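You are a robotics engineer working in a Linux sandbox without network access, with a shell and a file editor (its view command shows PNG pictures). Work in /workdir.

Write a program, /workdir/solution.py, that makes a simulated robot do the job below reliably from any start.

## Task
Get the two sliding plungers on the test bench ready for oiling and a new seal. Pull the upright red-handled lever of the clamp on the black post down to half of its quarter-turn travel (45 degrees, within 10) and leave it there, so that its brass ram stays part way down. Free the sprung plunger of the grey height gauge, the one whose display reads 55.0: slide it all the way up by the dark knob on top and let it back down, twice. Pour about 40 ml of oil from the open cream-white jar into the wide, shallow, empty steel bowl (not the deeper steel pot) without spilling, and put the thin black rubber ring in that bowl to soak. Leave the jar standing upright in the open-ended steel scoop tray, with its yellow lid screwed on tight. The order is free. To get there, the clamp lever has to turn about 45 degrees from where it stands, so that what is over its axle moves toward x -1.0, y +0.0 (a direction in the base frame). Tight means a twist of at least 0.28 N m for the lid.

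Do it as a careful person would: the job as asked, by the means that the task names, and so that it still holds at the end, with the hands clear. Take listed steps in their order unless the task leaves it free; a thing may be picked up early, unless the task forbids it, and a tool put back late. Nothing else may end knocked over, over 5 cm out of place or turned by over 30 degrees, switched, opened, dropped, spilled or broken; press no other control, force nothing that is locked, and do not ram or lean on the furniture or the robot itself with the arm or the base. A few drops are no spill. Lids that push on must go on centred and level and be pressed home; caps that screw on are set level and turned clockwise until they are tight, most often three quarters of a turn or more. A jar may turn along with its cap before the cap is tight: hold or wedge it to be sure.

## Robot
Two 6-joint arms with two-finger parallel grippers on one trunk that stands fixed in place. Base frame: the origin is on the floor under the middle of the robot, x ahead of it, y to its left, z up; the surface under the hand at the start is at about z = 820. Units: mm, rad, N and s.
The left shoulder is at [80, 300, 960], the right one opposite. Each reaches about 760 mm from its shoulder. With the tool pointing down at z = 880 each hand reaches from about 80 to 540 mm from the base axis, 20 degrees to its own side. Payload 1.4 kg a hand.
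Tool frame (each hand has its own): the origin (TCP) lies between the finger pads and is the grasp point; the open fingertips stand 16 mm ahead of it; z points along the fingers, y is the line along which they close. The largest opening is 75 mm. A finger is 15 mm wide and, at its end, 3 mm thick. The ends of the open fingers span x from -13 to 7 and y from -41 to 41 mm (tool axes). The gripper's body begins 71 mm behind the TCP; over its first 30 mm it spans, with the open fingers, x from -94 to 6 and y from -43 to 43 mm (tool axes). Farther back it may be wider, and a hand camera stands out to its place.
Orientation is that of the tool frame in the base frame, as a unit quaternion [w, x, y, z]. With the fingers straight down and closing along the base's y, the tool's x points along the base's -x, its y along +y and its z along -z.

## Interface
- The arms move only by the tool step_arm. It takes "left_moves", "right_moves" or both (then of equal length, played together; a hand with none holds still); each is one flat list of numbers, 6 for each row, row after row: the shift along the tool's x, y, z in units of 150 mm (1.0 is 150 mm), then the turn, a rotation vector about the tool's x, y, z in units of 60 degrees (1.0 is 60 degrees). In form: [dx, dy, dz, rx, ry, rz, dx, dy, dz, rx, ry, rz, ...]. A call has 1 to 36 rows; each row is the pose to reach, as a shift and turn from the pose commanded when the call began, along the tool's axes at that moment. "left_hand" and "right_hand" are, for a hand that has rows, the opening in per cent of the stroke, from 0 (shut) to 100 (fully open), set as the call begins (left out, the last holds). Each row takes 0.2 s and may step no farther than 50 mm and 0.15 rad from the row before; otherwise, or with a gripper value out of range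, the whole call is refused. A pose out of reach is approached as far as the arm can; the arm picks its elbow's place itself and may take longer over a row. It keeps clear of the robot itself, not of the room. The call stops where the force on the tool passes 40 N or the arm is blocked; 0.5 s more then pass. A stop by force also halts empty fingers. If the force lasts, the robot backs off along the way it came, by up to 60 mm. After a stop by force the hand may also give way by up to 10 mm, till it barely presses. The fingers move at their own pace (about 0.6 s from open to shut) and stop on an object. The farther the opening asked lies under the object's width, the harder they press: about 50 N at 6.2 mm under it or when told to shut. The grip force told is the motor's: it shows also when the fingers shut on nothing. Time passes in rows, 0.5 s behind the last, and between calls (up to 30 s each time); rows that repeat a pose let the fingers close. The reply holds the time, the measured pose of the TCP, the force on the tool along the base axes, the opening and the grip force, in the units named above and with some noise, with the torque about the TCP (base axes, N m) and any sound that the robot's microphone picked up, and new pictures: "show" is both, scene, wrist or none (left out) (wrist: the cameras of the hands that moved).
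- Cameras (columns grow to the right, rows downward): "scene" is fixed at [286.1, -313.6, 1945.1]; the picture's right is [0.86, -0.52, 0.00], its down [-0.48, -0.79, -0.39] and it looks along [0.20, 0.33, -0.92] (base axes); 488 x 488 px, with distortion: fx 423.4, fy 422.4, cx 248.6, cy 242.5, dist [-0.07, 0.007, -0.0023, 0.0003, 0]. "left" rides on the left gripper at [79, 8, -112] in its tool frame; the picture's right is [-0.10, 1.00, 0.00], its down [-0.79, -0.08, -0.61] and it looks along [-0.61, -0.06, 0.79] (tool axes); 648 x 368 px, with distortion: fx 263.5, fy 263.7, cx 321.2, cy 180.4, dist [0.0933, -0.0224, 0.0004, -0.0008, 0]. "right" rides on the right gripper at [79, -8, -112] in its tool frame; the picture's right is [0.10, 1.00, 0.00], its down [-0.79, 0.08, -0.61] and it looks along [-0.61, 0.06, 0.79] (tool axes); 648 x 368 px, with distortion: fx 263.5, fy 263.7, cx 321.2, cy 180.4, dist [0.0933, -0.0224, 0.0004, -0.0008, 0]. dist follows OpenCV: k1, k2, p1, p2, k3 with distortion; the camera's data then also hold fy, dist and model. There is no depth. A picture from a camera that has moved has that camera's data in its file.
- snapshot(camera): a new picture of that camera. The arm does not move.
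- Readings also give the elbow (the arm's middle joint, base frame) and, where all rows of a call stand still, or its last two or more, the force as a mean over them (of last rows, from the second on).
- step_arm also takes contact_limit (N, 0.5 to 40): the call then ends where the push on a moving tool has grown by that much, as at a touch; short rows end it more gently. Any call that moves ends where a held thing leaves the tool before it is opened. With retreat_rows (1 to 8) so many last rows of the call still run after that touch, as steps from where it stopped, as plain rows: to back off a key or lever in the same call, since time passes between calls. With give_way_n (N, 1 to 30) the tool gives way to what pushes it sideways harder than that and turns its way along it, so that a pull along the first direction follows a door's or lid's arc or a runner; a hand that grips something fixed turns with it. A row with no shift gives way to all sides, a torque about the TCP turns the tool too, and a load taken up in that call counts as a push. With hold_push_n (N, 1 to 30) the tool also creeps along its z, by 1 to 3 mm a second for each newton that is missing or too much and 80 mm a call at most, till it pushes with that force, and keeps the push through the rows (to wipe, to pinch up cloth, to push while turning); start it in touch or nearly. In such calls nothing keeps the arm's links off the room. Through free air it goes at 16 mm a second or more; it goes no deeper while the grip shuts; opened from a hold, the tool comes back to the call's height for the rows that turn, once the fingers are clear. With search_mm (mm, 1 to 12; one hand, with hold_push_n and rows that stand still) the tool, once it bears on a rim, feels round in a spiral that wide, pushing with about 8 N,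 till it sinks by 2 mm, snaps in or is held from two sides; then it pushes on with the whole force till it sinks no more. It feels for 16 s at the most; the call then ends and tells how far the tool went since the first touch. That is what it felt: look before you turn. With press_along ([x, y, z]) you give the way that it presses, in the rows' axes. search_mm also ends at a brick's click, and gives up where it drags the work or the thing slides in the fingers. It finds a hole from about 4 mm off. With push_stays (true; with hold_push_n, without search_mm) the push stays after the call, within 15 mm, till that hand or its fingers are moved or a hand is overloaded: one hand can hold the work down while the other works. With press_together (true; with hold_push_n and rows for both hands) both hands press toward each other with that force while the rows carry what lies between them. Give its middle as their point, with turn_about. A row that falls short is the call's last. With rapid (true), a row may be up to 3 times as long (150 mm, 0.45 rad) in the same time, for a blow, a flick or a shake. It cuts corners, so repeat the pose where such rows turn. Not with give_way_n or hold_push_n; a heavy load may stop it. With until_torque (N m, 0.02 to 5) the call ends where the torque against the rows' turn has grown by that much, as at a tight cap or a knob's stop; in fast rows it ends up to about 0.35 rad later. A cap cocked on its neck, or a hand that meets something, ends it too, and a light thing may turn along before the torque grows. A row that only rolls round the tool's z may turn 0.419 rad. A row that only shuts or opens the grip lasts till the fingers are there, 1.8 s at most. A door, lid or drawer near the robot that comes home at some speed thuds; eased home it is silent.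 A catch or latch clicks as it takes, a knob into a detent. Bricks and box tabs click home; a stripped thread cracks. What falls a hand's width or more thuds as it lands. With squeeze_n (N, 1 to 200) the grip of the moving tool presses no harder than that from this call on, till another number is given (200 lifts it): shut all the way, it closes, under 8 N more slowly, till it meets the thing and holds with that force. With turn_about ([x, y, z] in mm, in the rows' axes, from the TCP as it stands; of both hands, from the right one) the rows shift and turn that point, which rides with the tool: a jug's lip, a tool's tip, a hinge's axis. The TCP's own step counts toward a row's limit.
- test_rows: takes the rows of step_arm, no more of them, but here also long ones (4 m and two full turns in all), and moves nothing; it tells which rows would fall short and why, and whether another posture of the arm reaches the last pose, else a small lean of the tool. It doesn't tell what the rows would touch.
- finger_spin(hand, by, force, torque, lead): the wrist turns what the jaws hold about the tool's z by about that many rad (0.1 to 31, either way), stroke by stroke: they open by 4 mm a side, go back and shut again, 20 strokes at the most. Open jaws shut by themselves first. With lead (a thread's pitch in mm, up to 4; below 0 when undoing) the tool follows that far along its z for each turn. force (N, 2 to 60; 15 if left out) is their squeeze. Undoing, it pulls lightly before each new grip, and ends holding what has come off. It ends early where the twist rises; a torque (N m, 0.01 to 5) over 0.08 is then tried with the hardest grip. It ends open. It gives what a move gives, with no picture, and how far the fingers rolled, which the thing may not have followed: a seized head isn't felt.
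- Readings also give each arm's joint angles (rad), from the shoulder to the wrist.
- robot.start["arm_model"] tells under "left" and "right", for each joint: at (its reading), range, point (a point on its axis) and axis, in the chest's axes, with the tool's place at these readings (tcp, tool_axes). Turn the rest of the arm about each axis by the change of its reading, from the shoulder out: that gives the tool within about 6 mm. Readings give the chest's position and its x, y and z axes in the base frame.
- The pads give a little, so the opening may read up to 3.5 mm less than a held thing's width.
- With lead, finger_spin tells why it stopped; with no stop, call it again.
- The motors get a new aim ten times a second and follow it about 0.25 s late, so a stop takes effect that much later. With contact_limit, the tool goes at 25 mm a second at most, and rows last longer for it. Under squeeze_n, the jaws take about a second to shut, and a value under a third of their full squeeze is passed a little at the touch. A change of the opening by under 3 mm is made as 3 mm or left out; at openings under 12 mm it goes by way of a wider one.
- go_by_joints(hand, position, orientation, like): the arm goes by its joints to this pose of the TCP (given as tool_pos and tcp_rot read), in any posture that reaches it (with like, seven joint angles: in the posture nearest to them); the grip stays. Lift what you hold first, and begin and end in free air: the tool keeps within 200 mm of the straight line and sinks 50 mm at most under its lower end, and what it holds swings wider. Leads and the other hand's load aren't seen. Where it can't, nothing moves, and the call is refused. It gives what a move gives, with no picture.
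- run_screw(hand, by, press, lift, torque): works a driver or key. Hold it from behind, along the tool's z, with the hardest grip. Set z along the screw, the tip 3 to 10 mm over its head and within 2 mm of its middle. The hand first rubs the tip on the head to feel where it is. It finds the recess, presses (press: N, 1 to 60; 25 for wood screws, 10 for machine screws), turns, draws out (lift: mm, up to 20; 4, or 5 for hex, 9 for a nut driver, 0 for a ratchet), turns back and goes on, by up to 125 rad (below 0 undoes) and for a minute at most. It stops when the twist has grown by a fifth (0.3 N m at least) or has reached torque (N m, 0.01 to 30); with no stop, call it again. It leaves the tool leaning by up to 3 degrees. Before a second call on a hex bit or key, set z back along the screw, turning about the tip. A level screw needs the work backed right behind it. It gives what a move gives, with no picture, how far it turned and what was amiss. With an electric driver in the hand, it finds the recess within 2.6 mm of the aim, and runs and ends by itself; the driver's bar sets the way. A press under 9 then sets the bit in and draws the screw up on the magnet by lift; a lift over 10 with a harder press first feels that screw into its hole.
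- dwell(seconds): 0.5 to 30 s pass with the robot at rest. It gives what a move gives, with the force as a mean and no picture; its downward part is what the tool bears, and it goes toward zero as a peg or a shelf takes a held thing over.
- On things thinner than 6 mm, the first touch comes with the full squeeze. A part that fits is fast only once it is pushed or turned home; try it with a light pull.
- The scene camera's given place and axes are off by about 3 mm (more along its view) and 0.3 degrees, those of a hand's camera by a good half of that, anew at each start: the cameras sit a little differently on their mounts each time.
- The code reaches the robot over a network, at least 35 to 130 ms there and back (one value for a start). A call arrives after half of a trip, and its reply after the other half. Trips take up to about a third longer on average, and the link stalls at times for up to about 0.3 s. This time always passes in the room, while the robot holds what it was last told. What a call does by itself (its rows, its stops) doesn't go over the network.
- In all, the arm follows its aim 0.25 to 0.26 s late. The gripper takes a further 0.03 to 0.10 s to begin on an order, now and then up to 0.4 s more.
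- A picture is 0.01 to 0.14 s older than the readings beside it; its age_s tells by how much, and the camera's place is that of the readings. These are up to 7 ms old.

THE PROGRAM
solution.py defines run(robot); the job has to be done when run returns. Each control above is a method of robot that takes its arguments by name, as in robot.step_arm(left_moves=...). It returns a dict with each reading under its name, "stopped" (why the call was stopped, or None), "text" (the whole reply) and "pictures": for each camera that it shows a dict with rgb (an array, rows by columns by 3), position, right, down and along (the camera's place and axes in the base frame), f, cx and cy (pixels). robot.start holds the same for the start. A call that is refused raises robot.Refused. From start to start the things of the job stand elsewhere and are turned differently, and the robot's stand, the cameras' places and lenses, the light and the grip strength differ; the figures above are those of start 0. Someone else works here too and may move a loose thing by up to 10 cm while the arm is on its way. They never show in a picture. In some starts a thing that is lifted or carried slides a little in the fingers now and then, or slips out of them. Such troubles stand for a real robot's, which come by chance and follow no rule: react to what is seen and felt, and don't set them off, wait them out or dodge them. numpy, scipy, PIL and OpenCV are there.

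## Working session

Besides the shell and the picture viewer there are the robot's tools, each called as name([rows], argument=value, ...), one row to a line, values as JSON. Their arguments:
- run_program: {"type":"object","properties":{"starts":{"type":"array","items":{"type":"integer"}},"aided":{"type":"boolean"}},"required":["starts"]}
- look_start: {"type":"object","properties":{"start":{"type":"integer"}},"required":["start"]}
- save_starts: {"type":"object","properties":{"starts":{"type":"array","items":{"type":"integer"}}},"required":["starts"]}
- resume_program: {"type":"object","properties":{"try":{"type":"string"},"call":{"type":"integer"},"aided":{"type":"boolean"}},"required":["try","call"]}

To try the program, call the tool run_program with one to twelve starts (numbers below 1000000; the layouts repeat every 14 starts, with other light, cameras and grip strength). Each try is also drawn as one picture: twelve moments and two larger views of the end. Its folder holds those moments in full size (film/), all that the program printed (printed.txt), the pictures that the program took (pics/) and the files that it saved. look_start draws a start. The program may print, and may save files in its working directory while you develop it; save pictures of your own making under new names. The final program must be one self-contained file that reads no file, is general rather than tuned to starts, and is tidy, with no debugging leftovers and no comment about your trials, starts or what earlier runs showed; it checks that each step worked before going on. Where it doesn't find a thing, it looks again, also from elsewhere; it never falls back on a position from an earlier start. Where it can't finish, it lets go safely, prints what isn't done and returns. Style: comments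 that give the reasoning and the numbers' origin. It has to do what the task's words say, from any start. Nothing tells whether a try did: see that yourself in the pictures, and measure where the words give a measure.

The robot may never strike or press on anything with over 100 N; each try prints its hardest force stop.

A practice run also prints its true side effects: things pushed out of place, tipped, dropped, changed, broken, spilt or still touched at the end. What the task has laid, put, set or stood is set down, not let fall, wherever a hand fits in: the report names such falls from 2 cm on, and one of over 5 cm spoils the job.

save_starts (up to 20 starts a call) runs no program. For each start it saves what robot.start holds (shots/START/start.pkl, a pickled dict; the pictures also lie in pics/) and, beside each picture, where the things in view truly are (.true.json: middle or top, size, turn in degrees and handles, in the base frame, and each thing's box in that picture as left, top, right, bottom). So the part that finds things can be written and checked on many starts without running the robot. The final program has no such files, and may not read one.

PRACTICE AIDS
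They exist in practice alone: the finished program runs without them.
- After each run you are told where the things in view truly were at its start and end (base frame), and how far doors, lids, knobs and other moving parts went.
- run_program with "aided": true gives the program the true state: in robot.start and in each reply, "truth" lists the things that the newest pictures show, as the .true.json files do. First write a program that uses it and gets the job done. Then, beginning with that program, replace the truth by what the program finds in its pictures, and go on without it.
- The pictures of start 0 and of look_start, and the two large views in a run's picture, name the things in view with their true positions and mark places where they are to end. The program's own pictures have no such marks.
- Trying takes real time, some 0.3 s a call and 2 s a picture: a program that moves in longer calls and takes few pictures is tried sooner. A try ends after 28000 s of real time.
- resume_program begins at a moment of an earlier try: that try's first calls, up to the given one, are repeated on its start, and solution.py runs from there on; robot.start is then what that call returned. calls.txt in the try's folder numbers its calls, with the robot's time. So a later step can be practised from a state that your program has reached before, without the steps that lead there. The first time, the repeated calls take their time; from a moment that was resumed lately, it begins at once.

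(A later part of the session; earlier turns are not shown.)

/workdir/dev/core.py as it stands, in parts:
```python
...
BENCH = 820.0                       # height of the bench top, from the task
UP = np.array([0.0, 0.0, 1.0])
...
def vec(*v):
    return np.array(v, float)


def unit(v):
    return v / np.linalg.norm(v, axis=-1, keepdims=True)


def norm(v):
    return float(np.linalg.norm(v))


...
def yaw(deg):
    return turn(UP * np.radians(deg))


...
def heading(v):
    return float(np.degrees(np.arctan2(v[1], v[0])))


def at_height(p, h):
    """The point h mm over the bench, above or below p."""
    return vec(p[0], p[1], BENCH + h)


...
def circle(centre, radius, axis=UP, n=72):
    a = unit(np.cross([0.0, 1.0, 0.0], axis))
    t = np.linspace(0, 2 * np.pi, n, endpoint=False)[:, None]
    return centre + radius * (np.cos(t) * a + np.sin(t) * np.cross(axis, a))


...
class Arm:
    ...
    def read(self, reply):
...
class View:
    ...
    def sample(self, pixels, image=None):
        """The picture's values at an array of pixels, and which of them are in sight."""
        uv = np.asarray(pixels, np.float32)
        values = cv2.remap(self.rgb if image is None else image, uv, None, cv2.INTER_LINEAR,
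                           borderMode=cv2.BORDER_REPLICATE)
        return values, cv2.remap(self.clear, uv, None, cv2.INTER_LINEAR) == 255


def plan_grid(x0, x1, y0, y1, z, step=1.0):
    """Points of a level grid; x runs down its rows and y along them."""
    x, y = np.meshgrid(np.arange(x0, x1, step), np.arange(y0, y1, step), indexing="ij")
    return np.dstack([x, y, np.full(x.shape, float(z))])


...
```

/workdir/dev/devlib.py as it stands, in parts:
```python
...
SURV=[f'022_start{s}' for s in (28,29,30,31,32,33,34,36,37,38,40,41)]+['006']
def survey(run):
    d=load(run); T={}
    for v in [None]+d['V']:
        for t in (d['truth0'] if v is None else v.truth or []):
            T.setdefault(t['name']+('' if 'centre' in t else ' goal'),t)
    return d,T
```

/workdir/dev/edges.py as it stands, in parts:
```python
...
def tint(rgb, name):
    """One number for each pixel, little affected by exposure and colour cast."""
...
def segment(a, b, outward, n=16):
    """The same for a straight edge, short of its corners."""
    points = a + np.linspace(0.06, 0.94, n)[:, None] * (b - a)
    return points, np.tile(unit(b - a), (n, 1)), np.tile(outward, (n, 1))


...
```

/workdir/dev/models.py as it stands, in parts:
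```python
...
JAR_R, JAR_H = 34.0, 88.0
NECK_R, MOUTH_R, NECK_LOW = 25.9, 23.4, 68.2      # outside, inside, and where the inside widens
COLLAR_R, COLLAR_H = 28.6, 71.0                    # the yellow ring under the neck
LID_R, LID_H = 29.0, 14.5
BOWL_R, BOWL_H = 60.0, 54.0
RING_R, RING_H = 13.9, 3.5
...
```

View /workdir/v/a.png

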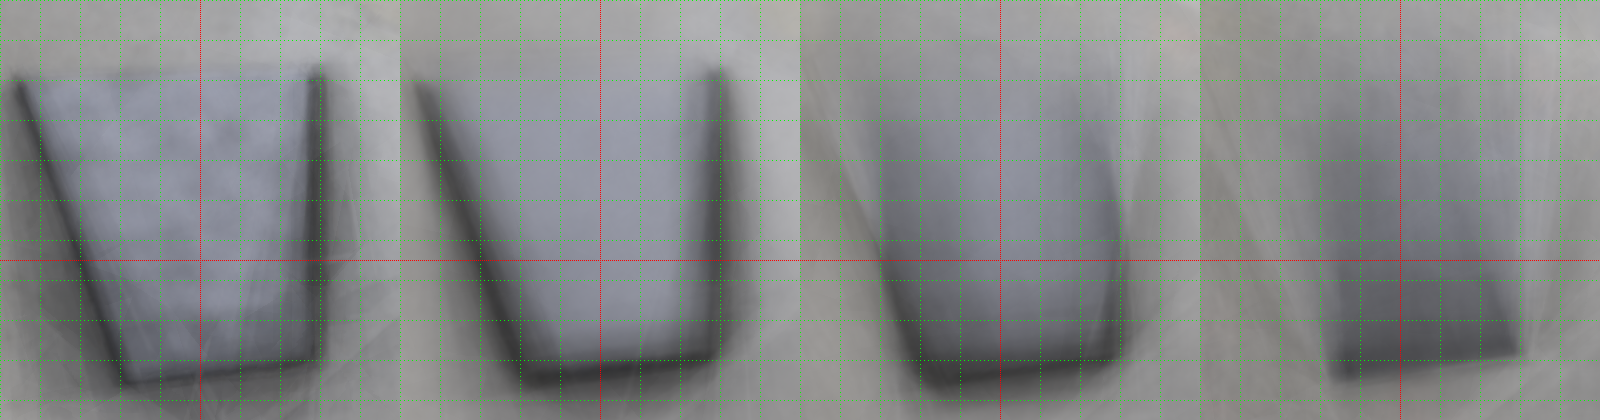

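```bash
cd /workdir/dev; cat > find.py <<'EOF'

# ------------------------------------------------------------- finding things

BENCH_BOX = (180, 620, -480, 480)       # x and y ranges in which a hand can take anything
# Level circles by which a round thing is first spotted: radius, height, the distance from
# there to either side of its edge, the tint, and the kind of edge.
CIRCLES = {"ring": [(RING_R, RING_H / 2, 4.0, "grey", "dark")],
           "lid": [(LID_R, LID_H / 2, 9.0, "yellow", "fall")],
           "bowl": [(BOWL_R - 0.5, BOWL_H, 3.0, "grey", "step")],
           "jar": [((NECK_R + MOUTH_R) / 2, JAR_H, 3.5, "grey", "bright"),
                   (COLLAR_R - 1, COLLAR_H + 1, 4.5, "yellow", "bright")]}


def plan_view(view, grid, name):
    """A tint of the picture as it would look from above on a level grid, and where it is seen."""
    rgb, seen = view.sample(view.pixels(grid))
    if view.arm:    # a hand's camera is no use far off or at a grazing angle
        away = np.linalg.norm(grid - view.o, axis=2)
        seen &= (away < 480) & (view.o[2] - grid[..., 2] > 0.3 * away)
    return tint(rgb, name), seen


def circle_scores(views, circles, box, step=1.25):
    """For each place in the box, how well these circles show round it."""
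    total, count = 0, 0
    for radius, height, width, name, kind in circles:
        pad = int((radius + width) / step) + 2
        rows, columns = (int((box[k + 1] - box[k]) / step) for k in (0, 2))
        grid = plan_grid(-pad, rows + pad, -pad, columns + pad, 0) * step + [box[0], box[2], BENCH + height]
        spokes = circle(np.zeros(3), 1 / step, n=24)[:, :2]

        def at(image, offset):
            i, j = np.round(offset).astype(int) + pad
            return image[i:i + rows, j:j + columns]

        for view in views:
            image, seen = plan_view(view, grid, name)
            for spoke in spokes:
                inner, line, outer = (at(image, (radius + d) * spoke) for d in (-width, 0, width))
                answer = (np.minimum(inner, outer) - line if kind == "dark" else
                          line - np.maximum(inner, outer) if kind == "bright" else
                          (inner - outer) / 3 if kind == "fall" else np.abs(inner - outer))
                weight = at(seen, (radius - width) * spoke) & at(seen, (radius + width) * spoke)
                total = total + weight * np.clip(answer, -0.05, 0.25)
                count = count + weight.astype(np.float32)
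    # Half a blank view is added, so that a glimpse of a few spokes can't score well.
    return total / (count + 12 * len(circles)) / 0.25, grid[pad:-pad, pad:-pad] * [1, 1, 0] + BENCH * UP


def peaks(scores, apart, n=3):
    """The indices of the n best places that lie some cells apart."""
    scores, found = scores.copy(), []
    for _ in range(n):
        i, j = np.unravel_index(scores.argmax(), scores.shape)
        found.append((i, j))
        scores[max(0, i - apart):i + apart, max(0, j - apart):j + apart] = -9
    return found


def tray_guesses(views, box, step=3.0):
    """Likely places and axes of the tray: from every side its three walls are dark and
    the floor between them is not."""
    pad = 50
    grid = plan_grid(box[0] - pad * step, box[1] + pad * step, box[2] - pad * step, box[3] + pad * step,
                     BENCH + 8, step)
    images, seen = np.array([plan_view(view, grid, "grey") for view in views]).transpose(1, 0, 2, 3)
    mean = (images * seen).sum(0) / np.maximum(seen.sum(0), 1)
    dark = np.clip(np.percentile(mean[seen.any(0)], 60) - mean, 0, 1.0) * seen.any(0)
    scores = []
    for angle in range(0, 360, 5):
        corners = TRAY @ yaw(angle).T
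        wall, floor, outside = np.zeros((3, 2 * pad + 1, 2 * pad + 1), np.float32)
        for image, size, thickness in ((wall, 1.0, 2), (floor, 0.45, 6), (outside, 1.6, 3)):
            pixels = np.round(16 * (corners[:, 1::-1] * size / step + pad)).astype(np.int32)
            cv2.polylines(image, [pixels], False, 1.0, thickness, shift=4)
        kernel = wall / wall.sum() - 0.6 * floor / floor.sum() - 0.4 * outside / outside.sum()
        scores.append(cv2.filter2D(dark.astype(np.float32), -1, kernel)[pad:-pad, pad:-pad])
    best, angle = np.max(scores, axis=0), 5 * np.argmax(scores, axis=0)
    return [(at_height(grid[i + pad, j + pad], 0), yaw(angle[i, j]), best[i, j]) for i, j in peaks(best, 10)]
EOF
cat >> models.py <<'EOF'


# The tray's floor, from one corner of its open end round to the other, about the place
# where the jar is to stand; and the height of its walls at these corners.
TRAY = np.array([[-92, -91, 0], [62, -37, 0], [50, 55, 0], [-97, 59, 0]], float)
TRAY_WALLS = vec(20, 68, 68, 20)


def tray_edges(view, foot, axes):
    low = foot + TRAY @ axes.T + UP
    high = low + TRAY_WALLS[:, None] * UP
    return [(segment(c[k], c[k + 1], unit(np.cross(low[k + 1] - low[k], UP))), "grey", "step")
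            for c in (low, high) for k in range(3)]
EOF
cat >> devlib.py <<'EOF'
exec(open('/workdir/dev/models.py').read())
exec(open('/workdir/dev/find.py').read())
NAMES=dict(ring='rubber o-ring',lid='lid',bowl='weighing bowl',jar='assembly oil jar')
EOF
cat > t22.py <<'EOF'
from devlib import *
for run in SURV:
    d,T=survey(run); V=d['V'][:17]; t0=time.time()
    for sel,lab in ((V,'all'),(V[16:],'scene')):
        s=f'{run[-7:]} {lab:5s}'
        for n in NAMES:
            sc,G=circle_scores(sel,CIRCLES[n],BENCH_BOX); pk=peaks(sc,16); c=vec(*T[NAMES[n]]['centre'])
            s+=f' | {n} {norm((G[pk[0]]-c)[:2]):5.1f} {sc[pk[0]]:.2f} {sc[pk[1]]:.2f}'
        g=tray_guesses(sel,BENCH_BOX); c=vec(*T['steel scoop tray goal']['top']); y=T['steel scoop tray']['yaw']-12.5
        s+=f' | tray {norm((g[0][0]-c)[:2]):5.1f} {(heading(g[0][1][:,0])-y+180)%360-180:.0f} {g[0][2]:.2f} {g[1][2]:.2f}'
        print(s,'%.0fs'%(time.time()-t0),flush=True)
EOF
python3 t22.py
```

```text
start28 all   | ring   4.4 0.49 0.17 | lid   5.0 0.80 0.46 | bowl   3.4 0.84 0.56 | jar   4.0 0.36 0.02 | tray   3.2 2 0.73 0.40 4s
start28 scene | ring   3.7 0.65 0.40 | lid   6.4 0.43 0.42 | bowl   3.3 0.65 0.50 | jar   3.6 0.13 0.03 | tray   9.2 2 0.41 0.35 4s
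start29 all   | ring   8.1 0.54 0.10 | lid   5.2 0.89 0.35 | bowl   6.8 0.80 0.58 | jar   6.6 0.38 0.01 | tray   4.5 -4 0.68 0.42 3s
start29 scene | ring   5.3 0.60 0.23 | lid   7.3 0.67 0.26 | bowl   3.5 0.67 0.46 | jar   4.5 0.17 0.04 | tray 820.5 156 0.42 0.37 4s
start30 all   | ring   7.0 0.55 0.19 | lid   7.3 0.85 0.42 | bowl   7.1 0.79 0.57 | jar   8.6 0.39 0.03 | tray   8.1 -0 0.72 0.52 3s
start30 scene | ring   6.3 0.67 0.20 | lid   3.5 0.67 0.23 | bowl   8.0 0.67 0.47 | jar   5.8 0.34 0.03 | tray  18.8 -6 0.61 0.45 4s
start31 all   | ring   3.9 0.55 0.14 | lid   4.5 0.90 0.38 | bowl   3.6 0.83 0.55 | jar   1.7 0.43 0.01 | tray  12.4 -4 0.70 0.40 3s
start31 scene | ring   2.1 0.62 0.16 | lid   3.8 0.53 0.30 | bowl   5.2 0.64 0.42 | jar   1.7 0.08 0.02 | tray   8.5 2 0.50 0.36 4s
start32 all   | ring   2.7 0.59 0.10 | lid   2.5 0.81 0.37 | bowl   0.9 0.80 0.58 | jar   0.9 0.45 0.02 | tray   3.2 2 0.72 0.35 4s
start32 scene | ring   2.3 0.67 0.16 | lid 130.5 0.34 0.34 | bowl   4.8 0.63 0.44 | jar   2.1 0.15 0.02 | tray   5.0 2 0.42 0.38 4s
start33 all   | ring   3.9 0.67 0.15 | lid   4.5 0.80 0.41 | bowl   2.5 0.82 0.54 | jar   4.8 0.43 0.03 | tray   3.2 1 0.65 0.41 3s
start33 scene | ring   2.9 0.62 0.15 | lid   1.2 0.46 0.38 | bowl   5.3 0.66 0.42 | jar   3.1 0.11 0.03 | tray 680.8 -34 0.31 0.29 4s
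start34 all   | ring   5.5 0.54 0.13 | lid   9.5 0.86 0.46 | bowl   6.0 0.85 0.57 | jar   6.3 0.36 0.05 | tray   8.6 -0 0.76 0.44 4s
start34 scene | ring   4.2 0.67 0.22 | lid   4.0 0.67 0.24 | bowl   5.1 0.67 0.48 | jar   5.1 0.33 0.06 | tray  19.4 -0 0.60 0.38 4s
start36 all   | ring   4.5 0.44 0.16 | lid   3.8 0.83 0.35 | bowl   5.5 0.78 0.54 | jar   3.3 0.37 0.03 | tray   9.5 -2 0.78 0.49 4s
start36 scene | ring   3.4 0.67 0.17 | lid   2.8 0.32 0.19 | bowl   1.0 0.65 0.55 | jar   3.3 0.14 0.03 | tray   9.5 2 0.93 0.55 4s
start37 all   | ring   2.6 0.54 0.11 | lid   5.2 0.84 0.39 | bowl   4.1 0.82 0.57 | jar   3.7 0.34 0.04 | tray   6.3 -2 0.67 0.46 3s
start37 scene | ring   1.0 0.67 0.18 | lid   3.8 0.45 0.34 | bowl   2.8 0.67 0.43 | jar   1.0 0.23 0.04 | tray  11.4 -2 0.55 0.39 4s
start38 all   | ring   2.5 0.75 0.17 | lid   1.2 0.83 0.46 | bowl   3.2 0.81 0.56 | jar   2.2 0.46 0.02 | tray   1.0 1 0.67 0.43 4s
start38 scene | ring   2.7 0.67 0.27 | lid   1.2 0.43 0.24 | bowl   2.9 0.63 0.45 | jar   2.2 0.21 0.02 | tray   6.1 -4 0.45 0.42 4s
start40 all   | ring   5.9 0.50 0.10 | lid   9.0 0.88 0.44 | bowl   8.2 0.76 0.60 | jar   7.5 0.34 0.01 | tray   5.7 2 0.66 0.38 4s
start40 scene | ring   7.1 0.49 0.20 | lid   2.5 0.67 0.29 | bowl   7.0 0.65 0.46 | jar   5.2 0.13 0.04 | tray 311.1 82 0.37 0.34 4s
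start41 all   | ring   2.4 0.37 0.12 | lid   4.0 0.85 0.44 | bowl   2.0 0.85 0.59 | jar   3.5 0.41 0.03 | tray   9.4 0 0.71 0.46 4s
start41 scene | ring   1.5 0.61 0.15 | lid   3.5 0.62 0.20 | bowl   3.0 0.64 0.45 | jar   1.8 0.20 0.03 | tray  16.1 0 0.70 0.42 4s
006 all   | ring   3.8 0.63 0.14 | lid   5.3 0.87 0.39 | bowl   3.8 0.84 0.58 | jar   3.4 0.44 0.03 | tray   6.4 2 0.75 0.44 4s
006 scene | ring   3.8 0.67 0.17 | lid   6.4 0.56 0.29 | bowl   5.9 0.66 0.47 | jar   3.4 0.32 0.04 | tray  11.7 2 0.53 0.38 4s
```

```bash
cd /workdir/dev; ls -la; cat core.py
```

```text
total 248
drwxr-xr-x 2 agent agent  4096 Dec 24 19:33 .
drwxr-xr-x 8 agent agent  4096 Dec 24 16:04 ..
-rw-r--r-- 1 agent agent  3948 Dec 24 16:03 base0.py
-rw-r--r-- 1 agent agent   885 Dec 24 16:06 cam.py
-rw-r--r-- 1 agent agent 20545 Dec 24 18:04 core.py
-rw-r--r-- 1 agent agent  4892 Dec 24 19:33 devlib.py
-rw-r--r-- 1 agent agent  1584 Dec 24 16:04 e1.py
-rw-r--r-- 1 agent agent  3168 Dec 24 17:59 e10.py
-rw-r--r-- 1 agent agent  4797 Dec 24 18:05 e11.py
-rw-r--r-- 1 agent agent  5294 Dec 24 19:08 e12.py
-rw-r--r-- 1 agent agent   363 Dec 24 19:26 e13.py
-rw-r--r-- 1 agent agent  1342 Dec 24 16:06 e2.py
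-rw-r--r-- 1 agent agent  2064 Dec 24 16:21 e3.py
-rw-r--r-- 1 agent agent  1999 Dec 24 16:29 e4.py
-rw-r--r-- 1 agent agent  3059 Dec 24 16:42 e5.py
-rw-r--r-- 1 agent agent  2118 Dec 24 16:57 e6.py
-rw-r--r-- 1 agent agent  2312 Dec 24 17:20 e7.py
-rw-r--r-- 1 agent agent  1346 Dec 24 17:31 e8.py
-rw-r--r-- 1 agent agent  2757 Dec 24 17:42 e9.py
-rw-r--r-- 1 agent agent  5601 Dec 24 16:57 edges.py
-rw-r--r-- 1 agent agent   628 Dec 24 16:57 ehelp.py
-rw-r--r-- 1 agent agent  4340 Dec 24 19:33 find.py
-rw-r--r-- 1 agent agent  2623 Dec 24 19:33 models.py
-rw-r--r-- 1 agent agent   574 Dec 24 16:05 mont.py
-rw-r--r-- 1 agent agent   976 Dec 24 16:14 sfm.py
-rw-r--r-- 1 agent agent  3328 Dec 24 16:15 sfm2.py
-rw-r--r-- 1 agent agent   418 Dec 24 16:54 show.py
-rw-r--r-- 1 agent agent  2571 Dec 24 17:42 spy.py
-rw-r--r-- 1 agent agent  1215 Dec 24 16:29 survey.py
-rw-r--r-- 1 agent agent   867 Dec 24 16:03 t1.py
-rw-r--r-- 1 agent agent   217 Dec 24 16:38 t10.py
-rw-r--r-- 1 agent agent   562 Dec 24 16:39 t11.py
-rw-r--r-- 1 agent agent  1542 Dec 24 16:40 t12.py
-rw-r--r-- 1 agent agent   642 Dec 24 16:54 t13.py
-rw-r--r-- 1 agent agent  1075 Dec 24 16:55 t14.py
-rw-r--r-- 1 agent agent   933 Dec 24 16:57 t15.py
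-rw-r--r-- 1 agent agent   534 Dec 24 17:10 t16.py
-rw-r--r-- 1 agent agent   788 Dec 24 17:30 t17.py
-rw-r--r-- 1 agent agent   594 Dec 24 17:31 t18.py
-rw-r--r-- 1 agent agent   873 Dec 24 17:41 t19.py
-rw-r--r-- 1 agent agent   624 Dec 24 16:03 t2.py
-rw-r--r-- 1 agent agent  1012 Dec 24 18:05 t20.py
-rw-r--r-- 1 agent agent   978 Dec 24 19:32 t21.py
-rw-r--r-- 1 agent agent   681 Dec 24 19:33 t22.py
-rw-r--r-- 1 agent agent   496 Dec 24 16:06 t3.py
-rw-r--r-- 1 agent agent   454 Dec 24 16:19 t4.py
-rw-r--r-- 1 agent agent  1776 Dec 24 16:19 t5.py
-rw-r--r-- 1 agent agent  1804 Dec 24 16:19 t6.py
-rw-r--r-- 1 agent agent  1034 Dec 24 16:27 t7.py
-rw-r--r-- 1 agent agent   721 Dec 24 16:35 t8.py
-rw-r--r-- 1 agent agent  1996 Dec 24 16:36 t9.py
import copy

import cv2
import numpy as np
from scipy.spatial.transform import Rotation

BENCH = 820.0                       # height of the bench top, from the task
UP = np.array([0.0, 0.0, 1.0])


class Trouble(Exception):
    """A step could not be done or could not be confirmed."""


# ------------------------------------------------------------------ geometry

def vec(*v):
    return np.array(v, float)


def unit(v):
    return v / np.linalg.norm(v, axis=-1, keepdims=True)


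def norm(v):
    return float(np.linalg.norm(v))


def turn(rotvec):
    return Rotation.from_rotvec(rotvec).as_matrix()


def rotvec(R):
    return Rotation.from_matrix(R).as_rotvec()


def yaw(deg):
    return turn(UP * np.radians(deg))


def level(deg):
    """The level unit vector with this heading."""
    return yaw(deg)[:, 0]


def heading(v):
    return float(np.degrees(np.arctan2(v[1], v[0])))


def at_height(p, h):
    """The point h mm over the bench, above or below p."""
    return vec(p[0], p[1], BENCH + h)


def aim(head, pitch, roll=0.0):
    """Tool axes for fingers with this heading and pitch (90 is straight down)."""
    return yaw(head) @ turn([0, np.radians(pitch - 90), 0]) @ np.diag([-1.0, 1, -1]) @ yaw(roll)


def as_axes(columns):
    u, _, v = np.linalg.svd(np.array(columns, float).T)
    return u @ v


def circle(centre, radius, axis=UP, n=72):
    a = unit(np.cross([0.0, 1.0, 0.0], axis))
    t = np.linspace(0, 2 * np.pi, n, endpoint=False)[:, None]
    return centre + radius * (np.cos(t) * a + np.sin(t) * np.cross(axis, a))


def ease(n):
    """n fractions up to 1 that start and end slowly, so that nothing sloshes."""
    return (1 - np.cos(np.pi * np.arange(1, n + 1) / n)) / 2


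# ---------------------------------------------------------------------- arms

JOINTS = [0, 1, 3, 4, 5, 6]         # the third of the seven listed joints is fixed
# How far each joint trails its command because of friction (rad).
TRAIL = vec(3.5, 12, 7.5, 4.5, 6, 4.5) / 1000
STIFFNESS = vec(80, 80, 80, 20, 20, 15)        # of the joints' controllers (N m per rad)
# How far each joint yields to its load behind the motor's encoder (rad per N m).
FLEX = np.radians([0, 0.045, 0.22, 0.1, 1.1, 0])
LINK_KG = vec(1.47, 0.98, 0.47, 0.4, 0.7)      # rough masses, used only with FLEX
# An arm's unknown errors and their likely sizes: six joint zeros, the place of its
# foot, and the shift and turn of the camera on its mount.
ARM_SIGMA = np.r_[np.radians([1.5, 1, 1, 4, 4, 4]), 12, 12, 5, 1.5, 1.5, 1.5, np.radians([0.2] * 3)]


class Arm:
    """One arm: its kinematics as read and as they truly are, and its latest state."""

    def __init__(self, robot, side):
        self.robot, self.side = robot, side
        self.out = 1 if side == "left" else -1      # sign of y on this arm's side
        model, chest = robot.start["arm_model"][side], vec(*robot.start["chest position"])
        self.zero = np.array(model["at"])[JOINTS]
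        self.limits = np.array(model["range"])[JOINTS]
        self.points = np.array(model["point"])[JOINTS] + chest
        self.axes = unit(np.array(model["axis"])[JOINTS])
        self.tcp, self.tool = np.array(model["tcp"]) + chest, as_axes(model["tool_axes"])
        self.errors = np.zeros(len(ARM_SIGMA))
        self.read(robot.start)
        self.rest()
        # Where the camera sits in the tool frame, by the readings.
        picture = robot.start["pictures"][side]
        p, R = self.chain(self.q)[:2]
        self.eye = R.T @ (picture["position"] - p)
        self.eye_axes = R.T @ as_axes([picture[k] for k in ("right", "down", "along")])

    def chain(self, q):
        """The tool's pose and every joint's point and axis at the angles q."""
        R, t = np.eye(3), np.zeros(3)
        points, axes = np.empty((6, 3)), np.empty((6, 3))
        for i, step in enumerate(turn(self.axes * (q - self.zero)[:, None])):
            points[i], axes[i] = R @ self.points[i] + t, R @ self.axes[i]
            t, R = t + R @ (self.points[i] - step @ self.points[i]), R @ step
        return R @ self.tcp + t, R @ self.tool, points, axes

    def sag(self, q):
        """How far the joints yield to the arm's weight."""
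        p, R, P, axes = self.chain(q)
        centres = np.vstack([(P[1:4] + P[2:5]) / 2, P[5], p + R @ [-44, 0, -90]])
        levers = (centres[None] - P[:, None]) / 1000
        beyond = np.arange(1, 6)[None] >= np.arange(6)[:, None]
        moments = np.cross((levers * (beyond * LINK_KG)[..., None]).sum(1), -9.81 * UP)
        return FLEX * (axes * moments).sum(1)

    def true_pose(self, q):
        p, R = self.chain(q + self.errors[:6] + self.sag(q))[:2]
        return p + self.errors[6:9], R

    def angles(self, p, R, q):
        """Angles near q at which the ideal arm has this pose, and the miss in mm."""
        for _ in range(40):
            now, axes_now, P, axes = self.chain(q)
            miss = np.r_[(p - now) / 200, rotvec(R @ axes_now.T)]
            if np.abs(miss).max() < 5e-5:
                break
            J = np.vstack([np.cross(axes, now - P).T / 200, axes.T])
            step = np.linalg.solve(J.T @ J + 1e-3 * np.eye(6), J.T @ miss)
            q = np.clip(q + step * min(1, 0.4 / np.abs(step).max()),
                        self.limits[:, 0] - 0.1, self.limits[:, 1] + 0.1)
        return q, 200 * norm(miss)

    def solve(self, p, R, near=None):
        """The readings at which the tool truly has this pose, or None if out of reach."""
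        near = self.q if near is None else near
        q, miss = self.angles(p - self.errors[6:9], R, near + self.errors[:6])
        q = q - self.errors[:6] - self.sag(q)
        return q if miss < 0.5 and self.room(q) > 0.02 else None

    def room(self, q):
        """Distance to the nearest joint limit; a straight elbow counts as one, 0.3 rad early."""
        low = self.limits[:, 0] + [0, 0, 0.3, 0, 0, 0]
        return float(np.minimum(q - low, self.limits[:, 1] - q).min())

    def read(self, reply):
        w, x, y, z = reply[self.side + "_tcp_rot"]
        self.q = self.angles(vec(*reply[self.side + "_tool_pos"]),
                             Rotation.from_quat([x, y, z, w]).as_matrix(),
                             np.array(reply[self.side + "_joint angles"])[JOINTS])[0]
        self.force = vec(*reply.get(self.side + "_mean force", reply[self.side + "_force"]))
        self.torque = vec(*reply[self.side + "_torque"])
        self.opening = reply[self.side + "_opening"]
        self.squeeze = reply[self.side + "_gripper_force"]

    @property
    def p(self):
        return self.true_pose(self.q)[0]

    @property
    def R(self):
        return self.true_pose(self.q)[1]

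    def facing(self, p):
        """The heading from this arm's foot to p: the one that keeps the wrist straight."""
        return heading(p - self.points[0])

    def play(self, qs, opening=None, touching=False, push=None, **options):
        """Send the joints through the angles qs, one row each, and return the last reply.
        In free air the command is corrected by what the joints fell short; when `touching`
        something it is not, so that the push stays known. `push` is a force to exert (N)."""
        qs, count, push_before = list(qs), 0, self.push
        push = np.zeros(3) if push is None else push
        while True:
            p0, R0 = self.chain(self.sent)[:2]
            rows = []
            for q in qs[count:count + 36]:
                count += 1
                # Lead each joint by its friction, in the direction in which it moves.
                moved = np.abs(q - self.goal) > 0.0012
                self.lean = np.where(moved, np.sign(q - self.goal), self.lean)
                self.goal = np.where(moved, q, self.goal)
                self.push = push_before + (push - push_before) * count / len(qs)
                p, _, points, axes = self.chain(q)
                spring = np.cross(axes, (p - points) / 1000) @ self.push / STIFFNESS
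                self.sent = q + TRAIL * self.lean + self.short + spring
                p, R = self.chain(self.sent)[:2]
                rows += [*(R0.T @ (p - p0) / 150), *(rotvec(R0.T @ R) / (np.pi / 3))]
            call = {self.side + "_moves": [float(v) for v in rows], **options}
            if opening is not None:
                call[self.side + "_hand"] = float(np.clip(opening / 0.75, 0, 100))
            reply = self.robot.step_arm(**call)
            self.read(reply)
            if reply["stopped"]:        # a stop takes the command back to the tool
                self.rest()
            if reply["stopped"] or count == len(qs):
                break
        if not touching:
            self.goal, self.short = self.q, self.sent - self.q - TRAIL * self.lean
        return reply

    def rest(self):
        """Take it that the command lies where the arm is."""
        self.sent, self.goal = self.q, self.q
        self.lean = np.zeros(6)     # -1 to 1: which way each joint last dragged its friction
        self.short = np.zeros(6)    # what each joint falls short apart from that
        self.push = np.zeros(3)

    def follow(self, poses, near=None):
        """The angles for a list of poses, or None if one of them is out of reach."""
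        qs = [self.q if near is None else near]
        for p, R in poses:
            qs.append(self.solve(p, R, qs[-1]))
            if qs[-1] is None:
                return None
        return qs[1:]

    def line(self, p, R=None, step=25.0, opening=None, hold=0, smooth=False, **options):
        """Move the tool straight to a pose, by at most `step` mm a row."""
        p0, R0 = self.true_pose(self.goal)
        w = np.zeros(3) if R is None else rotvec(R0.T @ R)
        n = max(norm(p - p0) / step, norm(w) / min(0.1, step / 150), 1)
        parts = ease(int(np.ceil(1.6 * n))) if smooth else np.linspace(0, 1, int(np.ceil(n)) + 1)[1:]
        qs = self.follow([(p0 + f * (p - p0), R0 @ turn(f * w)) for f in parts])
        if qs is None:
            raise Trouble(f"the {self.side} hand cannot reach {np.round(p)}")
        return self.play(qs + qs[-1:] * hold, opening, **options)

    def sweep(self, q, start=None, step=35.0):
        """Evenly spaced angles from `start` to q, within the limits for a row."""
        start = self.goal if start is None else start
        poses = [self.chain(start + f * (q - start))[:2] for f in np.linspace(0, 1, 9)]
        worst = max(max(norm(b[0] - a[0]) / step, norm(rotvec(a[1].T @ b[1])) / 0.105)
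                    for a, b in zip(poses, poses[1:]))
        n = max(1, int(np.ceil(8 * worst)))
        return [start + (q - start) * i / n for i in range(1, n + 1)]

    def settle(self, p, R, within=1.0, tries=5):
        """Nudge the sticky joints until the tool is this near the pose."""
        for _ in range(tries):
            if norm(self.p - p) < within and norm(rotvec(self.R.T @ R)) < 0.012 * within:
                break
            self.line(p, R)

    def grip(self, opening, rows=4, **options):
        return self.play([self.goal] * rows, opening, touching=True, **options)

    def look(self):
        """A new picture from this hand's camera."""
        return View(self.robot.snapshot(camera=self.side)["pictures"][self.side], self)


# ------------------------------------------------------------------- cameras

SCENE_SIGMA = np.r_[3, 3, 5, np.radians([0.3] * 3)]     # the task's figures


def finger_corners(opening, side):
    """Corners of one finger in the tool frame: a thin tip that widens to a broad root."""
    y = opening / 2
    return np.array([[x, side * (y + dy), z] for x, dy, z in [
        (7, 0, 16), (7, 3, 16), (-9, 0, 16), (-9, 3, 16),
        (7, 0, -60), (7, 24, -60), (-70, 0, -60), (-70, 24, -60)]])


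class View:
    """A picture with its camera. A hand's picture also knows the posture it was taken in."""

    def __init__(self, picture, arm=None, errors=None):
        self.rgb, self.arm = picture["rgb"], arm
        self.K = np.array([[picture["f"], 0, picture["cx"]],
                           [0, picture.get("fy", picture["f"]), picture["cy"]], [0, 0, 1.0]])
        self.dist = np.array(picture.get("dist", np.zeros(5)), float)
        self.given = (np.array(picture["position"], float),
                      as_axes([picture[k] for k in ("right", "down", "along")]))
        self.clear = np.full(self.rgb.shape[:2], 255, np.uint8)     # 0 where the own hand is
        if arm:
            R = self.given[1] @ arm.eye_axes.T
            self.q = arm.angles(self.given[0] - R @ arm.eye, R, arm.q)[0]
            self.bent = self.q + arm.sag(self.q)
            self.o, self.R = arm.eye, arm.eye_axes
            for side in (-1, 1):
                hull = cv2.convexHull(self.pixels(finger_corners(arm.opening, side)).astype(np.int32))
                cv2.fillConvexPoly(self.clear, hull, 0)
            self.clear[int(self.pixels(vec(7, 0, -60))[0, 1]):] = 0
            self.clear = cv2.erode(self.clear, np.ones((11, 11), np.uint8))
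        self.place(arm.errors if arm else np.zeros(6) if errors is None else errors)

    def without(self, points):
        """This view with the outline of these points blanked, for what hides behind them."""
        other = copy.copy(self)
        other.clear = self.clear.copy()
        hull = cv2.convexHull(np.clip(self.pixels(points), -2000, 2000).astype(np.int32))
        cv2.fillConvexPoly(other.clear, hull, 0)
        return other

    def pose(self, errors):
        """The camera's true place and axes, given its arm's or its own errors."""
        if not self.arm:
            return self.given[0] + errors[:3], turn(errors[3:]) @ self.given[1]
        p, R = self.arm.chain(self.bent + errors[:6])[:2]
        return (p + errors[6:9] + R @ (self.arm.eye + errors[9:12]),
                R @ turn(errors[12:]) @ self.arm.eye_axes)

    def place(self, errors):
        self.o, self.R = self.pose(errors)

    def pixels(self, points):
        """Where points lie in the picture; those behind or far beside it land far outside."""
        c = (np.atleast_2d(points) - self.o) @ self.R
        x = c[..., :2] / np.maximum(c[..., 2:], 1e-3)
        r2 = np.minimum((x ** 2).sum(-1, keepdims=True), 3.0)
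        k1, k2, p1, p2, k3 = self.dist
        x = np.clip(x, -20, 20)
        u, v = x[..., :1], x[..., 1:]
        x = x * (1 + r2 * (k1 + r2 * (k2 + r2 * k3))) + np.concatenate(
            [2 * p1 * u * v + p2 * (r2 + 2 * u * u), p1 * (r2 + 2 * v * v) + 2 * p2 * u * v], -1)
        return x * self.K.diagonal()[:2] + self.K[:2, 2]

    def rays(self, pixels):
        """Unit directions in the base frame through these pixels."""
        flat = cv2.undistortPointsIter(np.array(pixels, float).reshape(-1, 1, 2), self.K, self.dist,
                                       None, None, (cv2.TERM_CRITERIA_COUNT, 20, 0)).reshape(-1, 2)
        return unit(np.c_[flat, np.ones(len(flat))] @ self.R.T)

    def on_plane(self, pixels, z):
        rays = self.rays(pixels)
        return self.o + rays * (z - self.o[2]) / rays[:, 2:]

    def sample(self, pixels, image=None):
        """The picture's values at an array of pixels, and which of them are in sight."""
        uv = np.asarray(pixels, np.float32)
        values = cv2.remap(self.rgb if image is None else image, uv, None, cv2.INTER_LINEAR,
                           borderMode=cv2.BORDER_REPLICATE)
        return values, cv2.remap(self.clear, uv, None, cv2.INTER_LINEAR) == 255


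def plan_grid(x0, x1, y0, y1, z, step=1.0):
    """Points of a level grid; x runs down its rows and y along them."""
    x, y = np.meshgrid(np.arange(x0, x1, step), np.arange(y0, y1, step), indexing="ij")
    return np.dstack([x, y, np.full(x.shape, float(z))])


# --------------------------------------------------------------- calibration

def bench_marks(view):
    """Speckles of the bench top in one picture: their places, descriptors and pixels."""
    grid = plan_grid(180, 640, -450, 450, BENCH)
    rgb, seen = view.sample(view.pixels(grid))
    if view.arm:    # far parts are too blurred, and dark ones are not bench
        seen &= (np.linalg.norm(grid - view.o, axis=2) < 480) & (rgb.max(2) > 60)
    weight, grey = seen.astype(np.float32), np.log(rgb.mean(2, dtype=np.float32) + 10)

    def blur(sigma):
        return cv2.GaussianBlur(grey * weight, (0, 0), sigma) / (cv2.GaussianBlur(weight, (0, 0), sigma) + 1e-4)

    grain = np.clip(128 + 1200 * (blur(0.8) - blur(5)) * weight, 0, 255).astype(np.uint8)
    inside = cv2.erode(seen.astype(np.uint8), np.ones((9, 9), np.uint8))
    keys, descriptors = cv2.SIFT_create(1500, contrastThreshold=0.02).detectAndCompute(grain, inside)
    if len(keys) < 20:
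        return None
    places = grid[0, 0] + np.array([[k.pt[1], k.pt[0], 0] for k in keys])
    return places, descriptors, view.rays(view.pixels(places)) @ view.R


def shared_marks(a, b):
    """Camera-frame rays to the marks that two pictures share, or None."""
    apart = np.abs(a[0][:, None, :2] - b[0][None, :, :2]).max(2)
    unlike = (a[1] ** 2).sum(1)[:, None] + (b[1] ** 2).sum(1) - 2 * a[1] @ b[1].T
    unlike[apart > 90] = 1e9        # more than six degrees of error can shift a mark
    best, second = np.partition(unlike, 1, axis=1)[:, :2].T
    i = np.flatnonzero((best < 0.75 ** 2 * second) & (second < 1e9))
    j = unlike[i].argmin(1)
    if len(i) < 15:
        return None
    H, agree = cv2.findHomography(a[0][i, :2], b[0][j, :2], cv2.RANSAC, 1.2)
    if H is None or len(set(j[agree.ravel() > 0])) < 15:
        return None
    keep = np.flatnonzero(agree)
    keep = keep[np.linspace(0, len(keep) - 1, min(40, len(keep))).astype(int)]
    return a[2][i[keep]], b[2][j[keep]]


def calibrate(views, arms):
    """Find the errors of both arms and of the scene camera that make all pictures agree on
    where the bench's speckles lie. Returns the scene camera's errors and, for each arm,
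    how many of its pictures agree with others."""
    marks = [bench_marks(v) for v in views]
    pairs = [(i, j, shared_marks(marks[i], marks[j])) for i in range(len(views)) for j in range(i)
             if marks[i] and marks[j] and (views[i].arm or views[j].arm)]
    pairs = [pair for pair in pairs if pair[2]]
    if not pairs:
        return np.zeros(6), [0, 0]
    owner = [np.concatenate([[pair[k]] * len(pair[2][0]) for pair in pairs]) for k in (0, 1)]
    rays = [np.vstack([pair[2][k] for pair in pairs]) for k in (0, 1)]
    sigma, n = np.r_[ARM_SIGMA, ARM_SIGMA, SCENE_SIGMA], len(ARM_SIGMA)
    share = {arms[0]: slice(0, n), arms[1]: slice(n, 2 * n), None: slice(2 * n, None)}
    # Each picture may also be a little off by itself: the joints have some play.
    play = np.r_[[0.6] * 3, np.radians([0.15] * 3)]

    def poses(x):
        return [v.pose((x * sigma)[share[v.arm]]) for v in views]

    def gaps(cameras, own):
        o = np.array([c[0] for c in cameras]) + own[:, :3] * play[:3]
        R = turn(own[:, 3:] * play[3:]) @ np.array([c[1] for c in cameras])
        hits = []
        for k, ray in zip(owner, rays):
            d = np.einsum("nij,nj->ni", R[k], ray)
            hits.append(o[k, :2] + d[:, :2] * ((BENCH - o[k, 2]) / d[:, 2])[:, None])
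        # In proportion to the cameras' height, or sinking them all would shrink the gaps.
        return (hits[0] - hits[1]) * (nominal / (o[owner[0], 2] + o[owner[1], 2] - 2 * BENCH))[:, None]

    heights = np.array([v.given[0][2] - BENCH for v in views])
    nominal = heights[owner[0]] + heights[owner[1]]
    x, own = np.zeros(len(sigma)), np.zeros((len(views), 6))
    for k in range(14):
        cameras = poses(x)
        gap = gaps(cameras, own)
        columns = [gaps(poses(x + d), own) - gap for d in 1e-3 * np.eye(len(x))]
        columns += [gaps(cameras, own + d.reshape(own.shape)) - gap for d in 1e-3 * np.eye(own.size)]
        J = np.array(columns).reshape(len(columns), -1).T / 1e-3
        miss = np.linalg.norm(gap, axis=1)
        weight = np.repeat(1 / (1 + (miss / max(1.0, 40 * 0.6 ** k)) ** 2), 2)
        step = np.linalg.solve(J.T @ (J * weight[:, None]) + np.eye(J.shape[1]),
                               J.T @ (weight * gap.ravel()) + np.r_[x, own.ravel()])
        x, own = x - step[:len(x)], own - step[len(x):].reshape(own.shape)
    errors = x * sigma
    for arm in arms:
        arm.errors = errors[share[arm]]
    for view in views:
        view.place(errors[share[view.arm]])
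    good = np.bincount(np.concatenate([k[miss < 1.0] for k in owner]), minlength=len(views)) >= 40
    return errors[share[None]], [sum(g for g, v in zip(good, views) if v.arm is arm) for arm in arms]
```

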